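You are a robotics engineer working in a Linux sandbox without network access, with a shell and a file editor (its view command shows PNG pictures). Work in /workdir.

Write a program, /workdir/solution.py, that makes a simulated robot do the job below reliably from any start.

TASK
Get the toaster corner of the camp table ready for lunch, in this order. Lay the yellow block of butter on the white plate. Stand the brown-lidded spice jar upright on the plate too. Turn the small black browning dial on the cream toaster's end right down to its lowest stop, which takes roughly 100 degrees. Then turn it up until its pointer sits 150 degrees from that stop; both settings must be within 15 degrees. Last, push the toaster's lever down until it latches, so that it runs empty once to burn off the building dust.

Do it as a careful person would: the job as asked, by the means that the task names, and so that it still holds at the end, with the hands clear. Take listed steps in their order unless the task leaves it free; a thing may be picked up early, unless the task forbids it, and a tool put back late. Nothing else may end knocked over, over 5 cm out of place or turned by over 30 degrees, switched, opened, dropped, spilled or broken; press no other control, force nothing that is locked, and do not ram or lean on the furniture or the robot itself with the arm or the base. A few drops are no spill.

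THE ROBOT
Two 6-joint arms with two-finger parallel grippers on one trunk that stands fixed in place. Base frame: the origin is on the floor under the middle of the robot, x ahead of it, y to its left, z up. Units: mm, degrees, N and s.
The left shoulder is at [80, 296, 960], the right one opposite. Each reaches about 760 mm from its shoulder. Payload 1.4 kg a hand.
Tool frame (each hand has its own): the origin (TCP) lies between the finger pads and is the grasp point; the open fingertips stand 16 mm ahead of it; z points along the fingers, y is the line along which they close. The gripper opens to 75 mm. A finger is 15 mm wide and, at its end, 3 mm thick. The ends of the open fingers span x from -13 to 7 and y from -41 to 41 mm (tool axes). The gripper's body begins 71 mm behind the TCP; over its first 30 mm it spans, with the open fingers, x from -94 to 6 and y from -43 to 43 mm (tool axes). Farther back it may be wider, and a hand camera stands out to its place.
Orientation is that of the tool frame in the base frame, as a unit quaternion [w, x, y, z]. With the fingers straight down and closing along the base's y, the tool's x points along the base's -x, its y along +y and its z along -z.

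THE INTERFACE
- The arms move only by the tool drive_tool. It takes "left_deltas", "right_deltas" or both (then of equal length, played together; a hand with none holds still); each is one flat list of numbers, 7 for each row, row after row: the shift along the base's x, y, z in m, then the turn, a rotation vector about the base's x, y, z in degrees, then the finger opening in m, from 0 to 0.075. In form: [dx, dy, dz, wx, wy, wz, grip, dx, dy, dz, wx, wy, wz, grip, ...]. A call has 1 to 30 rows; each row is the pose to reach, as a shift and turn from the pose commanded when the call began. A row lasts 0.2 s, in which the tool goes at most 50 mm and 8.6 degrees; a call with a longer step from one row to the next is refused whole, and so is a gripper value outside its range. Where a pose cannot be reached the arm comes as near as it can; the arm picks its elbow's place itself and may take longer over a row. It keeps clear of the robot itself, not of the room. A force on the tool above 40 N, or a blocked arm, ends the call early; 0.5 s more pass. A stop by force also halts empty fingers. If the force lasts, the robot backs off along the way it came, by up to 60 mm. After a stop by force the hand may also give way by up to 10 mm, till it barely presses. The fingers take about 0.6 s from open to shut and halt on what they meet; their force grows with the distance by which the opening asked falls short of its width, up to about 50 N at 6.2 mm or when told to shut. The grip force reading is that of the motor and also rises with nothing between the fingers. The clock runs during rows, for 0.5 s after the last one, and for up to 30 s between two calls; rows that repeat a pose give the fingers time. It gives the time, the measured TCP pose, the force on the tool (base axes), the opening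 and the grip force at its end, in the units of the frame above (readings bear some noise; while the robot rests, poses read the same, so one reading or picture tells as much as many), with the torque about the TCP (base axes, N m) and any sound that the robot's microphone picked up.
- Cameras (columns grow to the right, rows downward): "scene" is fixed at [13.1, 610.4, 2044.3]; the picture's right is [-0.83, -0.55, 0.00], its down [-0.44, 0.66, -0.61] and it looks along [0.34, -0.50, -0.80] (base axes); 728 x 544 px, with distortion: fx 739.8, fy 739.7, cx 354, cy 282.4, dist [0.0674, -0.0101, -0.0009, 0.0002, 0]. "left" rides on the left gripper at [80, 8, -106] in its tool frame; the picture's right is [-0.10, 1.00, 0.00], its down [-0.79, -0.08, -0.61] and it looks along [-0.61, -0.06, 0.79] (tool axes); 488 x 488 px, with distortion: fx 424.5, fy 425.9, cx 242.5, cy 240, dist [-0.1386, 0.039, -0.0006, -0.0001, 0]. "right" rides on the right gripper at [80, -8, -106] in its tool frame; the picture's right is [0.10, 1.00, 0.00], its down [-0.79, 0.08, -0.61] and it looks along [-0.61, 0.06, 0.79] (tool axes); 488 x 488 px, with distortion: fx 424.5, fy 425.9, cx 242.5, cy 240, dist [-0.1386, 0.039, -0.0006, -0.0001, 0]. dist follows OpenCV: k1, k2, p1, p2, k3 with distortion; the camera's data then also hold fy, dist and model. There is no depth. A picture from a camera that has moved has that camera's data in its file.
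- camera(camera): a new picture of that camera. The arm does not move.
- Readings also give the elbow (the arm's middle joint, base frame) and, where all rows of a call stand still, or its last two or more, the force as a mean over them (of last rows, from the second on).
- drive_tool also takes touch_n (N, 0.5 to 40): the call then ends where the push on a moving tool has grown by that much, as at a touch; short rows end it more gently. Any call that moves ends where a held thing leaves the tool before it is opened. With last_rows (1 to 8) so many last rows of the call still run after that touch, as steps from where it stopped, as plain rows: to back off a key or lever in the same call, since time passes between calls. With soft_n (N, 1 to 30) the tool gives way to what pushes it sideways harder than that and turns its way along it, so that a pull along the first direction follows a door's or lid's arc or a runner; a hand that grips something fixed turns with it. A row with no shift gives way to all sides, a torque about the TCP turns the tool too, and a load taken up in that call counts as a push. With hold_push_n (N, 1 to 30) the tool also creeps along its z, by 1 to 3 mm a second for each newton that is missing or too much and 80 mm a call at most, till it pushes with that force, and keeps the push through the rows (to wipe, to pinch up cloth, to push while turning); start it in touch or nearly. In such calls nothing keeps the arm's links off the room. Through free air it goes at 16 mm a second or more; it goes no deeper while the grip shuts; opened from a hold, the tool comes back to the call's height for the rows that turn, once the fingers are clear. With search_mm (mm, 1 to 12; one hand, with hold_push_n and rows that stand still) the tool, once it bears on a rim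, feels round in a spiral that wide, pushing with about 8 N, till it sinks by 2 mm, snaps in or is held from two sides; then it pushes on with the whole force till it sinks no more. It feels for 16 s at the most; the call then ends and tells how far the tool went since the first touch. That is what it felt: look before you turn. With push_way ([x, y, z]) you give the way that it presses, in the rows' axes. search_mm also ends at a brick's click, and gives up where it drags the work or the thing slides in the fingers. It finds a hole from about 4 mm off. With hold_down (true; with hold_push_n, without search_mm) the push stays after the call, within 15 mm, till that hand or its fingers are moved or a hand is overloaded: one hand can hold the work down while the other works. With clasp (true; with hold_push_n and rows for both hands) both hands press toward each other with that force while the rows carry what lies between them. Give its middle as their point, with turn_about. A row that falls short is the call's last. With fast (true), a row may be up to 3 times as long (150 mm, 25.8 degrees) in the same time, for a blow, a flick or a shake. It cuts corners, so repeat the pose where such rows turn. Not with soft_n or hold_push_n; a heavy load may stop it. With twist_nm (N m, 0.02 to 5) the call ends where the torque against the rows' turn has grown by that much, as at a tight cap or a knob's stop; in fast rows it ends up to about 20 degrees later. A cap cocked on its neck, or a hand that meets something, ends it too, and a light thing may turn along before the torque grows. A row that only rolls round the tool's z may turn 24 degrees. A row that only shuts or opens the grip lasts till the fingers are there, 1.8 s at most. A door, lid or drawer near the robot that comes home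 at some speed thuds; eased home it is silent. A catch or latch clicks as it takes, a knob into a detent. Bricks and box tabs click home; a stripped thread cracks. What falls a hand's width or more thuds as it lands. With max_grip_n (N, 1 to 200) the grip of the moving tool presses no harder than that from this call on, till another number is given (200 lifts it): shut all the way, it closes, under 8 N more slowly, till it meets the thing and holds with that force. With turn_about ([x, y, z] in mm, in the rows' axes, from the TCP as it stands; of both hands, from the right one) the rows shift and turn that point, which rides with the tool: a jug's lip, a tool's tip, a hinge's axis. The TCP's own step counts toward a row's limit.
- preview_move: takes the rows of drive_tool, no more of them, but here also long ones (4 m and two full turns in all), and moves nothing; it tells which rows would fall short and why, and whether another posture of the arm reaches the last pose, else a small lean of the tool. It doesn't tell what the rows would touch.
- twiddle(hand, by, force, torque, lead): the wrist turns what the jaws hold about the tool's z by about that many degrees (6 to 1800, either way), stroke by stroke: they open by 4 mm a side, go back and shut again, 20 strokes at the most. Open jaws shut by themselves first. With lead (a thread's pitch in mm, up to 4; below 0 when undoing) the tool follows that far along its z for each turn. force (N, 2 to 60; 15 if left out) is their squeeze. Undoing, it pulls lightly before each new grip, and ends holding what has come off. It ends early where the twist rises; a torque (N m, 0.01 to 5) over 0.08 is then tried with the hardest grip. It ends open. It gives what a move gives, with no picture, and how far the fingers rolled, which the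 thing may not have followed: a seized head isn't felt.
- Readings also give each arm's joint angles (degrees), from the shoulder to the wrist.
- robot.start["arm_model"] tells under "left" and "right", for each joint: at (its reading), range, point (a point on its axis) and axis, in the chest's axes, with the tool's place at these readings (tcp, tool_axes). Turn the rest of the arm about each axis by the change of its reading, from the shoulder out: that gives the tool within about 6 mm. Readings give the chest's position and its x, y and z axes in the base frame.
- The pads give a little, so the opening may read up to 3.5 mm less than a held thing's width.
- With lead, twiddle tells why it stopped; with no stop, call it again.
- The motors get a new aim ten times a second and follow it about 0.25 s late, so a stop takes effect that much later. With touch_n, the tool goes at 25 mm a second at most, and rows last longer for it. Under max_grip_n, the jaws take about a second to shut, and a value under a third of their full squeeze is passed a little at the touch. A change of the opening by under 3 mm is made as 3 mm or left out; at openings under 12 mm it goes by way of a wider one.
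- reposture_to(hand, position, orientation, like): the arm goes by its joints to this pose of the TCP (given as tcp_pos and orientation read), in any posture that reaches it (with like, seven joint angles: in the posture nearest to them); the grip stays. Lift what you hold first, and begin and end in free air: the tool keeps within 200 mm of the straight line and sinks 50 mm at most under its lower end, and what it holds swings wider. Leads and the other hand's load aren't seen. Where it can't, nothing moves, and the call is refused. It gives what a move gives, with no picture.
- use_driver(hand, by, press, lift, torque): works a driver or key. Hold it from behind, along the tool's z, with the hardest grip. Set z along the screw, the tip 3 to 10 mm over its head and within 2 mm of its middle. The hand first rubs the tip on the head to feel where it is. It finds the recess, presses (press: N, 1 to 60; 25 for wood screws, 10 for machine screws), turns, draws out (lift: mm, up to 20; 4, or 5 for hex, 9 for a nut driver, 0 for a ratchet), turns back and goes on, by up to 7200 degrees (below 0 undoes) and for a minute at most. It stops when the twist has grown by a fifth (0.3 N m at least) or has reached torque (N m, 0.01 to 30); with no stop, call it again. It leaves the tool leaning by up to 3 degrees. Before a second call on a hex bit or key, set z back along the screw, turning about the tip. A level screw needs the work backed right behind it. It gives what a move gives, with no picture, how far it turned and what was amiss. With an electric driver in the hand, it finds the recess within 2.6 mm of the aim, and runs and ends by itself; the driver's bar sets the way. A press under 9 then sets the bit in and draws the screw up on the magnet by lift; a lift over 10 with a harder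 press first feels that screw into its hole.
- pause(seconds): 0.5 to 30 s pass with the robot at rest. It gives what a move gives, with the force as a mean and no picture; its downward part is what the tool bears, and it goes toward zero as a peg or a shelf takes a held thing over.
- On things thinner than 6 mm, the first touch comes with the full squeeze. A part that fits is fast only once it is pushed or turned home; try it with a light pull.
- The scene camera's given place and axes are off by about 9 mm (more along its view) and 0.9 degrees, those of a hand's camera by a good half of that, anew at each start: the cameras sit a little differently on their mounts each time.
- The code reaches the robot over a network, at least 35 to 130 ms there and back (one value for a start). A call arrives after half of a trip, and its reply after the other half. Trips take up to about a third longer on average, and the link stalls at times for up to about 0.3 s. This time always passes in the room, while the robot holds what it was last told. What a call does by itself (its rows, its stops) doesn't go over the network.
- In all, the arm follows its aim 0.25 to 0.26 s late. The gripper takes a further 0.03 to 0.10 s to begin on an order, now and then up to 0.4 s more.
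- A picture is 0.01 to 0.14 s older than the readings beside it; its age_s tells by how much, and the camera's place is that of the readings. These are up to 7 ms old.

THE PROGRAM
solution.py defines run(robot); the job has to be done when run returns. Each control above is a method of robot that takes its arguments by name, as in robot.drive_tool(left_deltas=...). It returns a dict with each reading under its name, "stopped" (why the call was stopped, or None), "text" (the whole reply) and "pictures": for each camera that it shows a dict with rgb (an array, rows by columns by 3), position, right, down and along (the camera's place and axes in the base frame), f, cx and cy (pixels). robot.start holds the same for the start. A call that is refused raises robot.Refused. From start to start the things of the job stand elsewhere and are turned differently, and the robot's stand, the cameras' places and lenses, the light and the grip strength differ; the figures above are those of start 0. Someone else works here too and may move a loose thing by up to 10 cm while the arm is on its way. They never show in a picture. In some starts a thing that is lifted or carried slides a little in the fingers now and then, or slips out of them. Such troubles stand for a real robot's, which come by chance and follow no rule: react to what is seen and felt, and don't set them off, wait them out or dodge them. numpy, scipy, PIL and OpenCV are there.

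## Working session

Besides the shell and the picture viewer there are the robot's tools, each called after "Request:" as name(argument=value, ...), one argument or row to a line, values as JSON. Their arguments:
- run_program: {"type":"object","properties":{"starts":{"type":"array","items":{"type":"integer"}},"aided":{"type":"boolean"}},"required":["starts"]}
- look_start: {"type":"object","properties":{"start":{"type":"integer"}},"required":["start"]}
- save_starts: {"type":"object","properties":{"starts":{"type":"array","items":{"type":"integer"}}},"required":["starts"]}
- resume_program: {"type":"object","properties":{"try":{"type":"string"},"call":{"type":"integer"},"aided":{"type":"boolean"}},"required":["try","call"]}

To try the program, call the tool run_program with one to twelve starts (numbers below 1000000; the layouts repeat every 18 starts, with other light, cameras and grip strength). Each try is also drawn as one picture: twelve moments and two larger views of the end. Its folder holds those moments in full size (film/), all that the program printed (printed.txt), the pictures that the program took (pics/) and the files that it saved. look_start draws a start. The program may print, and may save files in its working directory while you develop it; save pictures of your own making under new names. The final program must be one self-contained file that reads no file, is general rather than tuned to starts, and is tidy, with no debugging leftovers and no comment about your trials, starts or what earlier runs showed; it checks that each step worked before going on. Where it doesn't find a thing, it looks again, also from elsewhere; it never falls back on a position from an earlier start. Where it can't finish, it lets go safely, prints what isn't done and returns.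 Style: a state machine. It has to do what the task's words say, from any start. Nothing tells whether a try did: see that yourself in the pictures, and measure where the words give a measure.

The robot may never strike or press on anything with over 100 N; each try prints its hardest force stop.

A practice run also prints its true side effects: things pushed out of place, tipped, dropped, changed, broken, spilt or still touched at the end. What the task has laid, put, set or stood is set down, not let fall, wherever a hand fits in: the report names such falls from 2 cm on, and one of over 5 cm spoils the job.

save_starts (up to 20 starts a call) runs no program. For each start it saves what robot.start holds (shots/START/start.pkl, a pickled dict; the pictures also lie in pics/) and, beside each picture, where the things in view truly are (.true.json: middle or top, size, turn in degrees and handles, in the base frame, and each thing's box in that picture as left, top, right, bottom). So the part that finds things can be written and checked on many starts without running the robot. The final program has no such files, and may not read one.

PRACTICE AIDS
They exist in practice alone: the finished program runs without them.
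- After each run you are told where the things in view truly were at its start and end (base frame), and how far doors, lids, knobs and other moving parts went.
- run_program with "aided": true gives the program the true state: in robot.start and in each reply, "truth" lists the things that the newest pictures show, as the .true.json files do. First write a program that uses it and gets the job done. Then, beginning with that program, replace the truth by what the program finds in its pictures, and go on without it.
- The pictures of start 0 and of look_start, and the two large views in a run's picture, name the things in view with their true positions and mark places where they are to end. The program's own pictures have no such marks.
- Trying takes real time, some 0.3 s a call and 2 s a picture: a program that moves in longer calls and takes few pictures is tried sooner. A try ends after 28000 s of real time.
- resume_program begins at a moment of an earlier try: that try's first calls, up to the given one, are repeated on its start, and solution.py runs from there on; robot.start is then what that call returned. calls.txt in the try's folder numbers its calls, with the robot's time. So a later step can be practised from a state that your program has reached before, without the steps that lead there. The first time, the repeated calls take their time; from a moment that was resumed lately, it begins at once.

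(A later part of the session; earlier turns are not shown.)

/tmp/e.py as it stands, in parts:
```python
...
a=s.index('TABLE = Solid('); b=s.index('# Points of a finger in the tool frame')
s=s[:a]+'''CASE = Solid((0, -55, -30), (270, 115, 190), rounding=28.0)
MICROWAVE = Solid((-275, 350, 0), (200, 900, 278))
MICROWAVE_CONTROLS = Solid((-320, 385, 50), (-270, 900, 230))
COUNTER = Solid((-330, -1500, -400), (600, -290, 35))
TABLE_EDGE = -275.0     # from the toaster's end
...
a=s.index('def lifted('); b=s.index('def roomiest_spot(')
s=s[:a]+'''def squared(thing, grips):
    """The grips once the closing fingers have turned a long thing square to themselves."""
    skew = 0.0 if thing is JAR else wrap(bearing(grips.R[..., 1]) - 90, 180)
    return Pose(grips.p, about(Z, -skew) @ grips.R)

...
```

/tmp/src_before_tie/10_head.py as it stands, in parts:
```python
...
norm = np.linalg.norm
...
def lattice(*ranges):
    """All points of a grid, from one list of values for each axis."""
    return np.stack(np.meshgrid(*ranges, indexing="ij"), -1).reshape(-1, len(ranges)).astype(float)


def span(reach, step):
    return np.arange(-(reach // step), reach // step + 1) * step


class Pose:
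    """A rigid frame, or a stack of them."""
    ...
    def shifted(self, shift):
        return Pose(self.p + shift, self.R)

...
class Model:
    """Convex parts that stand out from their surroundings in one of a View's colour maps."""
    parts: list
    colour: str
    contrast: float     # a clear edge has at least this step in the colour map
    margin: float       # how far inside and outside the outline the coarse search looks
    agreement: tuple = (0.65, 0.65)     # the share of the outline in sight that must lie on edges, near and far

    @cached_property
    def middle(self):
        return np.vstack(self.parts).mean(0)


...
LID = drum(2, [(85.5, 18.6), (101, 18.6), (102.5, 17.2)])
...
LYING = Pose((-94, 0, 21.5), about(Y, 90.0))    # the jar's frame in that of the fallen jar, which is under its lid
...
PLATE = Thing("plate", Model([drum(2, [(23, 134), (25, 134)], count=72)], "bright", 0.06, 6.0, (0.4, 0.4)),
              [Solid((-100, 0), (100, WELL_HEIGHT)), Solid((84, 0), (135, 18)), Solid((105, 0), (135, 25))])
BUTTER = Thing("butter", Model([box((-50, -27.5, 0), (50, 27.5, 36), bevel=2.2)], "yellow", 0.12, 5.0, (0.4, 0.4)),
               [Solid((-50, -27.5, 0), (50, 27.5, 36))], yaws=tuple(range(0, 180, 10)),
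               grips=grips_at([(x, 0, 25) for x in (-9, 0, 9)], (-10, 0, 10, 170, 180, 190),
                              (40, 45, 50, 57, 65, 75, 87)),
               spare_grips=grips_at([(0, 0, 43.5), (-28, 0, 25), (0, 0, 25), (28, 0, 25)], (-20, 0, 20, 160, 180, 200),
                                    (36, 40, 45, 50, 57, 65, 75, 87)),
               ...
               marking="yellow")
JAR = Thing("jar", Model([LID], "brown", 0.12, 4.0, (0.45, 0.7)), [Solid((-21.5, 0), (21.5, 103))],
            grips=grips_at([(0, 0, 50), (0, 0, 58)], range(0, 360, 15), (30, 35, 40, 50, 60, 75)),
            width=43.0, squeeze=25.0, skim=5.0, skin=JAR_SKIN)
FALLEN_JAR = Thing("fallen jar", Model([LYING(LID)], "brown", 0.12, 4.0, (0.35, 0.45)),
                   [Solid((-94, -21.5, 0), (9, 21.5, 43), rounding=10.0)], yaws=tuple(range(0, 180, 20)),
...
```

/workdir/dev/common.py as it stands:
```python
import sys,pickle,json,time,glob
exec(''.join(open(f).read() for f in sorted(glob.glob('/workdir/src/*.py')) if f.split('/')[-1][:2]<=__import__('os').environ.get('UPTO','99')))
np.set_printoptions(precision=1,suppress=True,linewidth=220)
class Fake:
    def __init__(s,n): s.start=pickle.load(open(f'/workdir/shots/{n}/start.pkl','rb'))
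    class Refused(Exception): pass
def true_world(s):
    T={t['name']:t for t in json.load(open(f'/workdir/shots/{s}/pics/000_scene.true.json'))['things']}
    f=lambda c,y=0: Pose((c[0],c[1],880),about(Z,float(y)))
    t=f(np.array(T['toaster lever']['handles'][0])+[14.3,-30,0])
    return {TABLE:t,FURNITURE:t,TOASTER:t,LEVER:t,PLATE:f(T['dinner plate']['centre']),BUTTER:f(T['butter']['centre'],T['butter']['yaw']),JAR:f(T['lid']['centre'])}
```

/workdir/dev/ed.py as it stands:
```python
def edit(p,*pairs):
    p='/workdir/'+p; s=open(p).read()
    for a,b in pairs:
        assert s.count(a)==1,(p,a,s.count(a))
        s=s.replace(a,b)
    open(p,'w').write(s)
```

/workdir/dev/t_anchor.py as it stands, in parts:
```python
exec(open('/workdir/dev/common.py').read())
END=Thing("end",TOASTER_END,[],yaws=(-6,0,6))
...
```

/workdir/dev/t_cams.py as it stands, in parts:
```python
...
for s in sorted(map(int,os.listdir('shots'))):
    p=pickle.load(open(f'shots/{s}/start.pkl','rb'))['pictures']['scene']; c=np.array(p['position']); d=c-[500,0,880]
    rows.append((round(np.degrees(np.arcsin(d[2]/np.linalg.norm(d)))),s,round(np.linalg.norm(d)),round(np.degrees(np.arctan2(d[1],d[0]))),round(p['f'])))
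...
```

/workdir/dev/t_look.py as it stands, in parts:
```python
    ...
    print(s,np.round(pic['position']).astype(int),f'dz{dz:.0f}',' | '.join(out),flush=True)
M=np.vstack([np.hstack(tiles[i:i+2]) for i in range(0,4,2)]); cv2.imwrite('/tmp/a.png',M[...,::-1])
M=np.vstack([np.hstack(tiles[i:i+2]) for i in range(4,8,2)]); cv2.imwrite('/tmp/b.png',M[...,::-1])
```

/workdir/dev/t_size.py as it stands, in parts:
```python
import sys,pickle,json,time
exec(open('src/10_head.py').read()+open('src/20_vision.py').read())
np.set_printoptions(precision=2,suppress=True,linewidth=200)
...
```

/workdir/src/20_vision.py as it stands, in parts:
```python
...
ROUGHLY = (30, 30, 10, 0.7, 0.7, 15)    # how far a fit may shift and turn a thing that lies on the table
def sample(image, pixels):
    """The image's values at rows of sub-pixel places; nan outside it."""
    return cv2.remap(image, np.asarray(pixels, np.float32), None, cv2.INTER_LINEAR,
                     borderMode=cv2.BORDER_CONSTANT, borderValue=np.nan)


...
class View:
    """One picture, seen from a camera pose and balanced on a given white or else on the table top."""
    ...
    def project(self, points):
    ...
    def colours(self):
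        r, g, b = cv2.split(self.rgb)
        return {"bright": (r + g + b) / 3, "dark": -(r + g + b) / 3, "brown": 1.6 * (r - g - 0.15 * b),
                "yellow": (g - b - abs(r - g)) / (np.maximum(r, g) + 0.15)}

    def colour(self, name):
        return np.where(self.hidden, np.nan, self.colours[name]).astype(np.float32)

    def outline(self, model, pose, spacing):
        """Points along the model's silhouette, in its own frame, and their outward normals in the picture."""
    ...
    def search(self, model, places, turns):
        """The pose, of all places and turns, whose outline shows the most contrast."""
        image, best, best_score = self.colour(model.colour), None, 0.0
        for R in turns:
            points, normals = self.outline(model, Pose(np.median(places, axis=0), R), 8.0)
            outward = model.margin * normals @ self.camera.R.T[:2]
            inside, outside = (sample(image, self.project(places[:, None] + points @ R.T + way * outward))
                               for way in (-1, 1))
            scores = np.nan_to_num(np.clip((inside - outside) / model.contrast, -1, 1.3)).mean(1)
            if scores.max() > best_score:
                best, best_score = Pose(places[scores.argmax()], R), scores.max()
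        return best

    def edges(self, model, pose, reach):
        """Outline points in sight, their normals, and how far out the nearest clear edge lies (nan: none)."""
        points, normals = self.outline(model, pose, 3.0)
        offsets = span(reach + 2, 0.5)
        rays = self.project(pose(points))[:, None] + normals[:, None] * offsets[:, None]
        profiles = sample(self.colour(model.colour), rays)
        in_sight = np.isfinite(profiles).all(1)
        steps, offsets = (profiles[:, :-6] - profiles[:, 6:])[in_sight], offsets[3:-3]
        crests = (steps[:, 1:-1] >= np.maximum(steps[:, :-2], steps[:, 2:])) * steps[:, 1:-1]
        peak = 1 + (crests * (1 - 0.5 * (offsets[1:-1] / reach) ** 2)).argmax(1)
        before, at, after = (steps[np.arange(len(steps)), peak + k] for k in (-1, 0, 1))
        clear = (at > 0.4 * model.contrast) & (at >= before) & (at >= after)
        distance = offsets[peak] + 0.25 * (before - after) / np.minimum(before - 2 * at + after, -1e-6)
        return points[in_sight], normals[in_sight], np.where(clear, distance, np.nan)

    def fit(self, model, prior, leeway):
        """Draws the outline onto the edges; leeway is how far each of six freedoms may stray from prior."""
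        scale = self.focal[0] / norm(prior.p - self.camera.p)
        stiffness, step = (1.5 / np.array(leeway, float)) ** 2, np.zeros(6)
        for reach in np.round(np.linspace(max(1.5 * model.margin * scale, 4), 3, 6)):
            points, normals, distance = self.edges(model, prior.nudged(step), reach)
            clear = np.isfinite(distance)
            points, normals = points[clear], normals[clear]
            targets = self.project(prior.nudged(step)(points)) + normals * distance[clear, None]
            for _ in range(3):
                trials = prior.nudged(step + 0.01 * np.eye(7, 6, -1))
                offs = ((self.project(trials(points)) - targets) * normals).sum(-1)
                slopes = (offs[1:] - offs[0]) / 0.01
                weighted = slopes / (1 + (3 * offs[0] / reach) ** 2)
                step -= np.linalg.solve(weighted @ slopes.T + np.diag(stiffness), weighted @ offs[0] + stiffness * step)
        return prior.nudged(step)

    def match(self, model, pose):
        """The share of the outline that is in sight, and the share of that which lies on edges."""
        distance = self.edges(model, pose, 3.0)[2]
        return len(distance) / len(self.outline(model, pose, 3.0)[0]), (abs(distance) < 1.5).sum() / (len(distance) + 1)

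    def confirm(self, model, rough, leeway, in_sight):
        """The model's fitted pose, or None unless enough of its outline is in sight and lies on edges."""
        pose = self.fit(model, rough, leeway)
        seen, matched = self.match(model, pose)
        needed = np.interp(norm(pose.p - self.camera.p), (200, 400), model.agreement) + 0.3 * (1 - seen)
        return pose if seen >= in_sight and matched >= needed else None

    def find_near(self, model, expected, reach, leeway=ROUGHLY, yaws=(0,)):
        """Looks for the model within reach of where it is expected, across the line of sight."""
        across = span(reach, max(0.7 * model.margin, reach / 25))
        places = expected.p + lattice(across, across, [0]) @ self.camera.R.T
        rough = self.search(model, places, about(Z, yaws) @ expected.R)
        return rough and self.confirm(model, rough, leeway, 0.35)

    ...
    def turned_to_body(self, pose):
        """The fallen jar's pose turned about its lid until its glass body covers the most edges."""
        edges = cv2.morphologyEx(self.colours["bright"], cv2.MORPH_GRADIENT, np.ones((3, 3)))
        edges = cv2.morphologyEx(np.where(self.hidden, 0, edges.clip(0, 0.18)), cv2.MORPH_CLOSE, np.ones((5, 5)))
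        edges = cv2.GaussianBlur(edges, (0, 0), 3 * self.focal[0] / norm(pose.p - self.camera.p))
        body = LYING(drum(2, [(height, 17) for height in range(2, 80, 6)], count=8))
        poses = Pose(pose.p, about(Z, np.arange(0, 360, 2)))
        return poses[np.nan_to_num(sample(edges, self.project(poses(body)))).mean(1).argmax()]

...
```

```bash
cd /workdir && cat > /tmp/t.py <<'EOF'
exec(open('/workdir/dev/common.py').read())
L=pickle.load(open('runs/031_start40/log.pkl','rb')); e=L[52]
pic=e['reply']['pictures']['right']; parts,col,con,pose,cam,hid=e['fits'][0]
v=View(pic,Pose(*cam),e['white']); v.hidden=hid
np.set_printoptions(precision=2)
print(v.colours['brown'][212,205:300:2]); print(v.colours['brown'][186:245:2,250]); print(v.rgb[212,[230,260,280,286,300]])
exp=Pose((554.1,-65.1,880))
across=span(45,2.8); r=v.search(JAR.model,exp.p+lattice(across,across,[0])@v.camera.R.T,[np.eye(3)]); print(r.p)
ray=r([JAR.model.middle])[0]-v.camera.p
for k in (-.1,-.05,0,.05,.1):
    p=v.fit(JAR.model,r.shifted(k*ray),(20,20,12,.3,.3,.1)); print(k,p.p,v.match(JAR.model,p))
im=np.clip(v.colours['brown']*400+60,0,255).astype(np.uint8)
im=cv2.cvtColor(cv2.resize(im,None,fx=5,fy=5,interpolation=cv2.INTER_NEAREST),cv2.COLOR_GRAY2BGR)
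pts,n,d=v.edges(JAR.model,r,3.0)
for u in v.project(r(pts)): cv2.circle(im,tuple(((u+0.5)*5).astype(int)),2,(0,0,255),-1)
cv2.imwrite('/tmp/a.png',im[160*5:260*5,190*5:320*5])
EOF
python3 /tmp/t.py
```

```text
[-0.25 -0.24 -0.23 -0.18 -0.05  0.09  0.12  0.14  0.15  0.15  0.16  0.16  0.16  0.15  0.16  0.17  0.18  0.19  0.19  0.18  0.18  0.19  0.2   0.2   0.2   0.21  0.22  0.22  0.22  0.22  0.24  0.22  0.19  0.15  0.17  0.17
  0.07 -0.05 -0.09 -0.06  0.03  0.13  0.13  0.09  0.07  0.02  0.01  0.  ]
[-0.11 -0.09 -0.07 -0.02  0.1   0.18  0.2   0.2   0.21  0.21  0.21  0.2   0.21  0.2   0.2   0.2   0.2   0.2   0.21  0.2   0.21  0.2   0.2   0.15  0.07  0.01 -0.01 -0.   -0.01 -0.02]
[[0.33 0.22 0.12]
 [0.38 0.23 0.06]
 [0.74 0.68 0.7 ]
 [0.58 0.46 0.41]
 [0.04 0.03 0.02]]
[552.2  -63.51 874.25]
-0.1 [565.96 -30.08 873.23] (1.0, np.float64(0.7142857142857143))
-0.05 [566.07 -29.82 873.24] (1.0, np.float64(0.7301587301587301))
0 [566.34 -29.12 873.25] (1.0, np.float64(0.7301587301587301))
0.05 [566.35 -29.11 873.25] (1.0, np.float64(0.7301587301587301))
0.1 [566.42 -28.93 873.26] (1.0, np.float64(0.7142857142857143))
```

View /tmp/a.png

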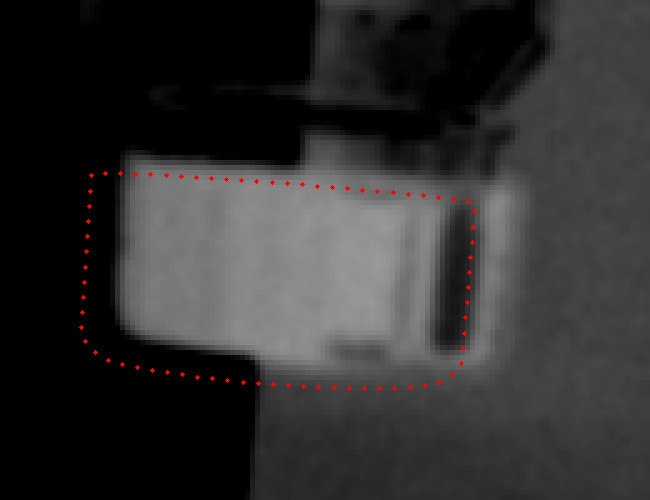

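```bash
cd /workdir && cp -r src /tmp/src_before_glint && python3 - <<'EOF'
exec(open('dev/ed.py').read())
edit('src/10_head.py',
('''    agreement: tuple = (0.65, 0.65)     # the share of the outline in sight that must lie on edges, near and far
''','''    agreement: tuple = (0.65, 0.65)     # the share of the outline in sight that must lie on edges, near and far
    glint: float = 0.0  # the width of highlights that break its colour
'''),
('Model([LID], "brown", 0.12, 4.0, (0.45, 0.7))','Model([LID], "brown", 0.12, 4.0, (0.45, 0.7), glint=5.0)'),
('Model([LYING(LID)], "brown", 0.12, 4.0, (0.35, 0.45))','Model([LYING(LID)], "brown", 0.12, 4.0, (0.35, 0.45), glint=5.0)'))
edit('src/20_vision.py',
('''    def colour(self, name):
        return np.where(self.hidden, np.nan, self.colours[name]).astype(np.float32)
''','''    def colour(self, name, glint=0.0):
        """A colour map, with gaps of up to glint pixels filled and with nan where it is hidden."""
        size = 2 * min(int(glint / 2), 10) + 1
        image = cv2.morphologyEx(self.colours[name], cv2.MORPH_CLOSE, np.ones((size, size)))
        return np.where(self.hidden, np.nan, image).astype(np.float32)

    def scale(self, point):
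        """Pixels to the mm at a point."""
        return self.focal[0] / norm(point - self.camera.p)
'''),
('''        image, best, best_score = self.colour(model.colour), None, 0.0
        for R in turns:
            points, normals = self.outline(model, Pose(np.median(places, axis=0), R), 8.0)
''','''        middle = np.median(places, axis=0)
        image, best, best_score = self.colour(model.colour, model.glint * self.scale(middle)), None, 0.0
        for R in turns:
            points, normals = self.outline(model, Pose(middle, R), 8.0)
'''),
('''        profiles = sample(self.colour(model.colour), rays)''','''        profiles = sample(self.colour(model.colour, model.glint * self.scale(pose.p)), rays)'''),
('''        scale = self.focal[0] / norm(prior.p - self.camera.p)
''',''),
('''1.5 * model.margin * scale, 4)''','''1.5 * model.margin * self.scale(prior.p), 4)'''),
('''3 * self.focal[0] / norm(pose.p - self.camera.p))''','''3 * self.scale(pose.p))'''))
EOF
cat > dev/t_glint.py <<'EOF'
exec(open('/workdir/dev/common.py').read())
from dataclasses import replace
rng=np.random.default_rng(0); rows=[]
for f in sorted(glob.glob('runs/02[35]_start*/log.pkl')+glob.glob('runs/03[01]_start*/log.pkl')):
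    L=pickle.load(open(f,'rb')); n=0
    for i,e in enumerate(L):
        if e['call']!='camera' or e['kw']['camera']=='scene': continue
        for parts,col,con,pose,cam,hid in e.get('fits',[]):
            if col!='brown' or pose is None or np.ptp(parts[0][:,2])>20: continue
            pic=e['reply']['pictures'][e['kw']['camera']]; v=View(pic,Pose(*cam),e['white']); v.hidden=hid; P=Pose(*pose)
            r=norm(P.p-v.camera.p); out=[]
            if r>300 or n>3: continue
            n+=1
            offs=rng.normal(0,4,(6,3))
            for g in (0,5,7):
                m=replace(JAR.model,glint=g); res=[v.find_near(m,P.shifted(o),20,(20,20,12,.3,.3,.1)) for o in offs]
                ok=[q for q in res if q]; med=np.median([q.p for q in ok],0) if ok else P.p*np.nan
                out.append((len(ok),norm(med-P.p),max([norm(q.p-med) for q in ok],default=np.nan),np.mean([v.match(m,q)[1] for q in ok])))
            rows.append(out)
            if max(o[1] for o in out)>1.5 or max(o[2] for o in out)>2 or min(o[0] for o in out)<6: print(f[5:-8],i+1,round(r),' | '.join(f"{a} d{b:.1f} s{c:.1f} m{d:.2f}" for a,b,c,d in out),flush=True)
np.set_printoptions(precision=2); print(len(rows)); print(np.nanmean(rows,0)); print(np.nanmedian(rows,0))
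EOF
time python3 dev/t_glint.py
```

```text
023_start18 54 187 6 d0.1 s0.0 m0.90 | 6 d1.5 s0.1 m0.87 | 6 d2.2 s0.1 m0.72
023_start19 20 208 6 d0.1 s0.0 m0.99 | 6 d2.0 s0.0 m0.99 | 6 d3.2 s0.1 m0.97
023_start19 24 163 6 d0.5 s0.2 m0.74 | 6 d2.6 s1.3 m0.66 | 6 d5.5 s14.7 m0.62
023_start20 85 186 6 d0.2 s0.0 m0.92 | 6 d1.4 s0.0 m0.92 | 6 d3.0 s0.0 m0.93
023_start21 71 159 6 d0.3 s0.0 m0.71 | 6 d1.1 s0.2 m0.66 | 6 d1.9 s0.3 m0.64
023_start22 51 210 6 d0.2 s0.1 m0.90 | 6 d2.1 s0.1 m0.90 | 6 d2.1 s0.1 m0.89
023_start22 53 176 6 d0.1 s0.1 m0.82 | 6 d1.3 s0.1 m0.79 | 6 d6.2 s0.2 m0.82
023_start23 54 165 6 d0.4 s0.0 m0.90 | 6 d0.9 s0.0 m0.88 | 6 d3.6 s0.0 m0.87
025_start19 20 209 6 d0.1 s0.1 m0.99 | 6 d2.0 s0.1 m0.99 | 6 d3.1 s0.1 m0.99
025_start19 23 165 6 d0.6 s0.0 m0.80 | 6 d2.4 s1.1 m0.68 | 6 d2.3 s1.3 m0.66
025_start19 86 170 6 d0.4 s0.1 m0.90 | 6 d7.2 s0.0 m0.88 | 6 d8.8 s0.1 m0.80
025_start24 149 178 6 d0.2 s0.0 m0.91 | 6 d1.9 s0.0 m0.82 | 6 d9.9 s0.4 m0.74
025_start25 53 165 6 d0.3 s0.2 m0.78 | 6 d2.1 s1.4 m0.68 | 6 d2.6 s0.1 m0.68
025_start28 55 178 6 d0.3 s0.0 m0.84 | 6 d1.4 s0.0 m0.69 | 6 d2.0 s0.1 m0.59
025_start29 53 208 6 d0.1 s0.0 m0.99 | 6 d0.9 s0.1 m0.99 | 6 d1.7 s0.0 m0.99
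025_start29 57 173 6 d0.0 s0.0 m0.90 | 6 d1.1 s0.0 m0.78 | 6 d1.6 s0.1 m0.87
025_start29 88 176 6 d0.1 s0.0 m0.89 | 6 d1.5 s0.3 m0.77 | 6 d9.3 s8.8 m0.69
030_start118 57 181 6 d0.2 s0.0 m0.93 | 6 d0.4 s0.0 m0.90 | 6 d2.2 s0.0 m0.68
030_start136 55 214 6 d0.3 s0.0 m0.99 | 6 d2.2 s0.0 m0.95 | 6 d3.7 s0.0 m0.95
030_start136 58 172 6 d0.3 s0.0 m0.69 | 6 d4.0 s11.1 m0.64 | 6 d5.9 s5.6 m0.58
030_start149 57 180 6 d0.4 s0.0 m0.88 | 6 d0.9 s0.0 m0.86 | 6 d4.0 s0.1 m0.82
030_start27 60 179 6 d0.1 s0.0 m0.92 | 6 d2.2 s0.2 m0.80 | 6 d1.7 s0.6 m0.78
031_start30 50 216 6 d0.3 s0.1 m0.99 | 6 d1.1 s0.1 m0.96 | 6 d2.0 s0.2 m0.93
031_start30 55 171 6 d0.5 s0.7 m0.71 | 6 d4.1 s28.2 m0.66 | 6 d2.9 s26.9 m0.61
031_start30 114 176 6 d0.3 s0.0 m0.76 | 6 d1.6 s0.5 m0.60 | 6 d0.9 s0.1 m0.62
031_start31 61 200 6 d0.4 s0.0 m0.92 | 6 d1.7 s0.0 m0.95 | 6 d3.4 s0.0 m0.98
031_start31 63 168 6 d0.3 s0.1 m0.82 | 6 d2.0 s1.1 m0.68 | 6 d1.0 s0.2 m0.71
031_start32 55 165 6 d0.4 s0.0 m0.76 | 1 d2.0 s0.0 m0.66 | 3 d4.0 s3.8 m0.53
031_start33 68 211 6 d0.3 s0.0 m0.94 | 6 d0.9 s2.2 m0.88 | 6 d0.9 s4.0 m0.86
031_start33 71 174 6 d0.2 s0.0 m0.89 | 6 d4.1 s0.4 m0.71 | 6 d8.9 s0.5 m0.54
031_start34 69 179 6 d0.3 s0.1 m0.87 | 6 d1.9 s0.2 m0.75 | 6 d1.4 s0.1 m0.74
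031_start35 20 208 6 d0.3 s0.0 m0.99 | 6 d1.4 s0.0 m0.97 | 6 d2.0 s0.1 m0.97
031_start35 23 170 6 d0.4 s0.0 m0.85 | 6 d10.9 s7.8 m0.51 | 6 d1.7 s6.3 m0.67
031_start35 122 178 6 d0.3 s0.0 m0.92 | 6 d1.4 s0.0 m0.89 | 6 d2.4 s1.6 m0.81
031_start36 94 170 6 d0.3 s0.0 m0.90 | 6 d0.8 s0.0 m0.87 | 6 d2.9 s0.2 m0.82
031_start36 273 226 6 d17.7 s17.6 m0.61 | 6 d22.7 s45.5 m0.70 | 6 d22.0 s44.3 m0.71
031_start36 276 153 6 d6.9 s0.3 m0.58 | 6 d1.6 s0.0 m0.64 | 6 d1.9 s0.1 m0.60
031_start37 125 180 6 d0.1 s0.0 m0.92 | 6 d1.2 s0.0 m0.93 | 6 d2.9 s0.1 m0.83
031_start38 86 178 6 d0.2 s0.0 m0.91 | 6 d1.3 s0.0 m0.92 | 6 d2.8 s0.0 m0.86
031_start39 158 170 6 d0.5 s0.0 m0.86 | 6 d11.8 s13.8 m0.60 | 6 d0.4 s27.5 m0.63
031_start39 194 170 6 d0.5 s0.0 m0.76 | 6 d1.1 s0.6 m0.67 | 6 d1.5 s13.0 m0.66
031_start40 53 255 6 d1.5 s0.1 m0.71 | 6 d6.9 s0.1 m0.67 | 6 d35.2 s0.1 m0.94
031_start40 62 253 6 d0.8 s0.3 m0.72 | 6 d6.1 s0.2 m0.69 | 6 d35.9 s0.1 m0.99
031_start40 77 255 6 d1.1 s0.1 m0.73 | 6 d6.1 s0.3 m0.69 | 6 d32.8 s1.2 m0.93
031_start40 92 256 6 d1.0 s0.1 m0.71 | 6 d7.1 s0.2 m0.69 | 6 d36.2 s0.1 m0.91
031_start41 100 178 6 d0.2 s0.0 m0.85 | 6 d0.8 s0.0 m0.85 | 6 d1.8 s0.9 m0.67
70
[[6.   0.69 0.31 0.89]
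 [5.93 2.32 1.7  0.84]
 [5.96 4.54 2.37 0.83]]
[[6.   0.32 0.03 0.91]
 [6.   1.22 0.04 0.88]
 [6.   1.84 0.08 0.87]]
real	0m26.597s
user	0m23.202s
sys	0m2.320s
```

```bash
cd /workdir && cp /tmp/src_before_glint/*.py src/ && python3 - <<'EOF'
exec(open('dev/ed.py').read())
edit('src/20_vision.py',
('''    def fit(self, model, prior, leeway):''','''    def fit(self, model, prior, leeway, pull=1.5):'''),
('''max(1.5 * model.margin * scale, 4)''','''max(pull * model.margin * scale, 4)'''),
('''        pose = self.fit(model, rough, leeway)
        seen, matched = self.match(model, pose)
''','''        pose = self.fit(model, rough, leeway)
        seen, matched = self.match(model, pose)
        if RETRY and 0.3 < matched < 0.8:     # it may have caught on a highlight or a shadow
            for aside in model.margin * lattice((-0.7, 0.7), (-0.7, 0.7), [0]) @ self.camera.R.T:
                other = self.fit(model, rough.shifted(aside), leeway, pull=0.7)
                if self.match(model, other)[1] > matched + 0.12:
                    pose, (seen, matched) = other, self.match(model, other)
'''))
EOF
cat > dev/t_retry.py <<'EOF'
exec(open('/workdir/dev/common.py').read())
rng=np.random.default_rng(0); n=0; ch=0
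MODELS={('brown',1):JAR.model,('yellow',1):BUTTER.model,('bright',1):PLATE.model}
for f in sorted(glob.glob('runs/02[35]_start*/log.pkl')+glob.glob('runs/03[01]_start*/log.pkl')):
    L=pickle.load(open(f,'rb'))
    if 'start36' in f or 'start33' in f: continue
    for i,e in enumerate(L):
        if e['call']!='camera': continue
        for parts,col,con,pose,cam,hid in e.get('fits',[]):
            m=MODELS.get((col,len(parts)))
            if m is None or pose is None or parts[0].shape!=m.parts[0].shape or abs(parts[0]-m.parts[0]).max()>1: continue
            pic=e['reply']['pictures'][e['kw']['camera']]; v=View(pic,Pose(*cam),e['white']); v.hidden=hid; P=Pose(*pose)
            if v.match(m,P)[1]>=0.8: continue
            r=norm(P.p-v.camera.p); n+=1; lee=ROUGHLY if r>400 else (20,20,12,.3,.3,.1) if col=='brown' else (20,20,12,2,2,6)
            E=Pose((554,-65,880)) if 'start40' in f and col=='brown' else P
            res=[]
            for RETRY in (0,1): res.append(v.find_near(m,E.shifted([2,-2,1]),20,lee))
            a,b=res
            if (a is None)!=(b is None) or (a and norm(a.p-b.p)>1.5): print(f[5:-8],i+1,col,round(r),a and (a.p,round(v.match(m,a)[1],2)),b and (b.p,round(v.match(m,b)[1],2)),flush=True)
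print(n)
EOF
time python3 dev/t_retry.py
```

```text
031_start40 77 brown 255 (array([564.2, -30.8, 873.5]), np.float64(0.73)) (array([549.3, -62.1, 872.7]), np.float64(0.91))
103
real	0m16.587s
user	0m14.611s
sys	0m0.988s
```

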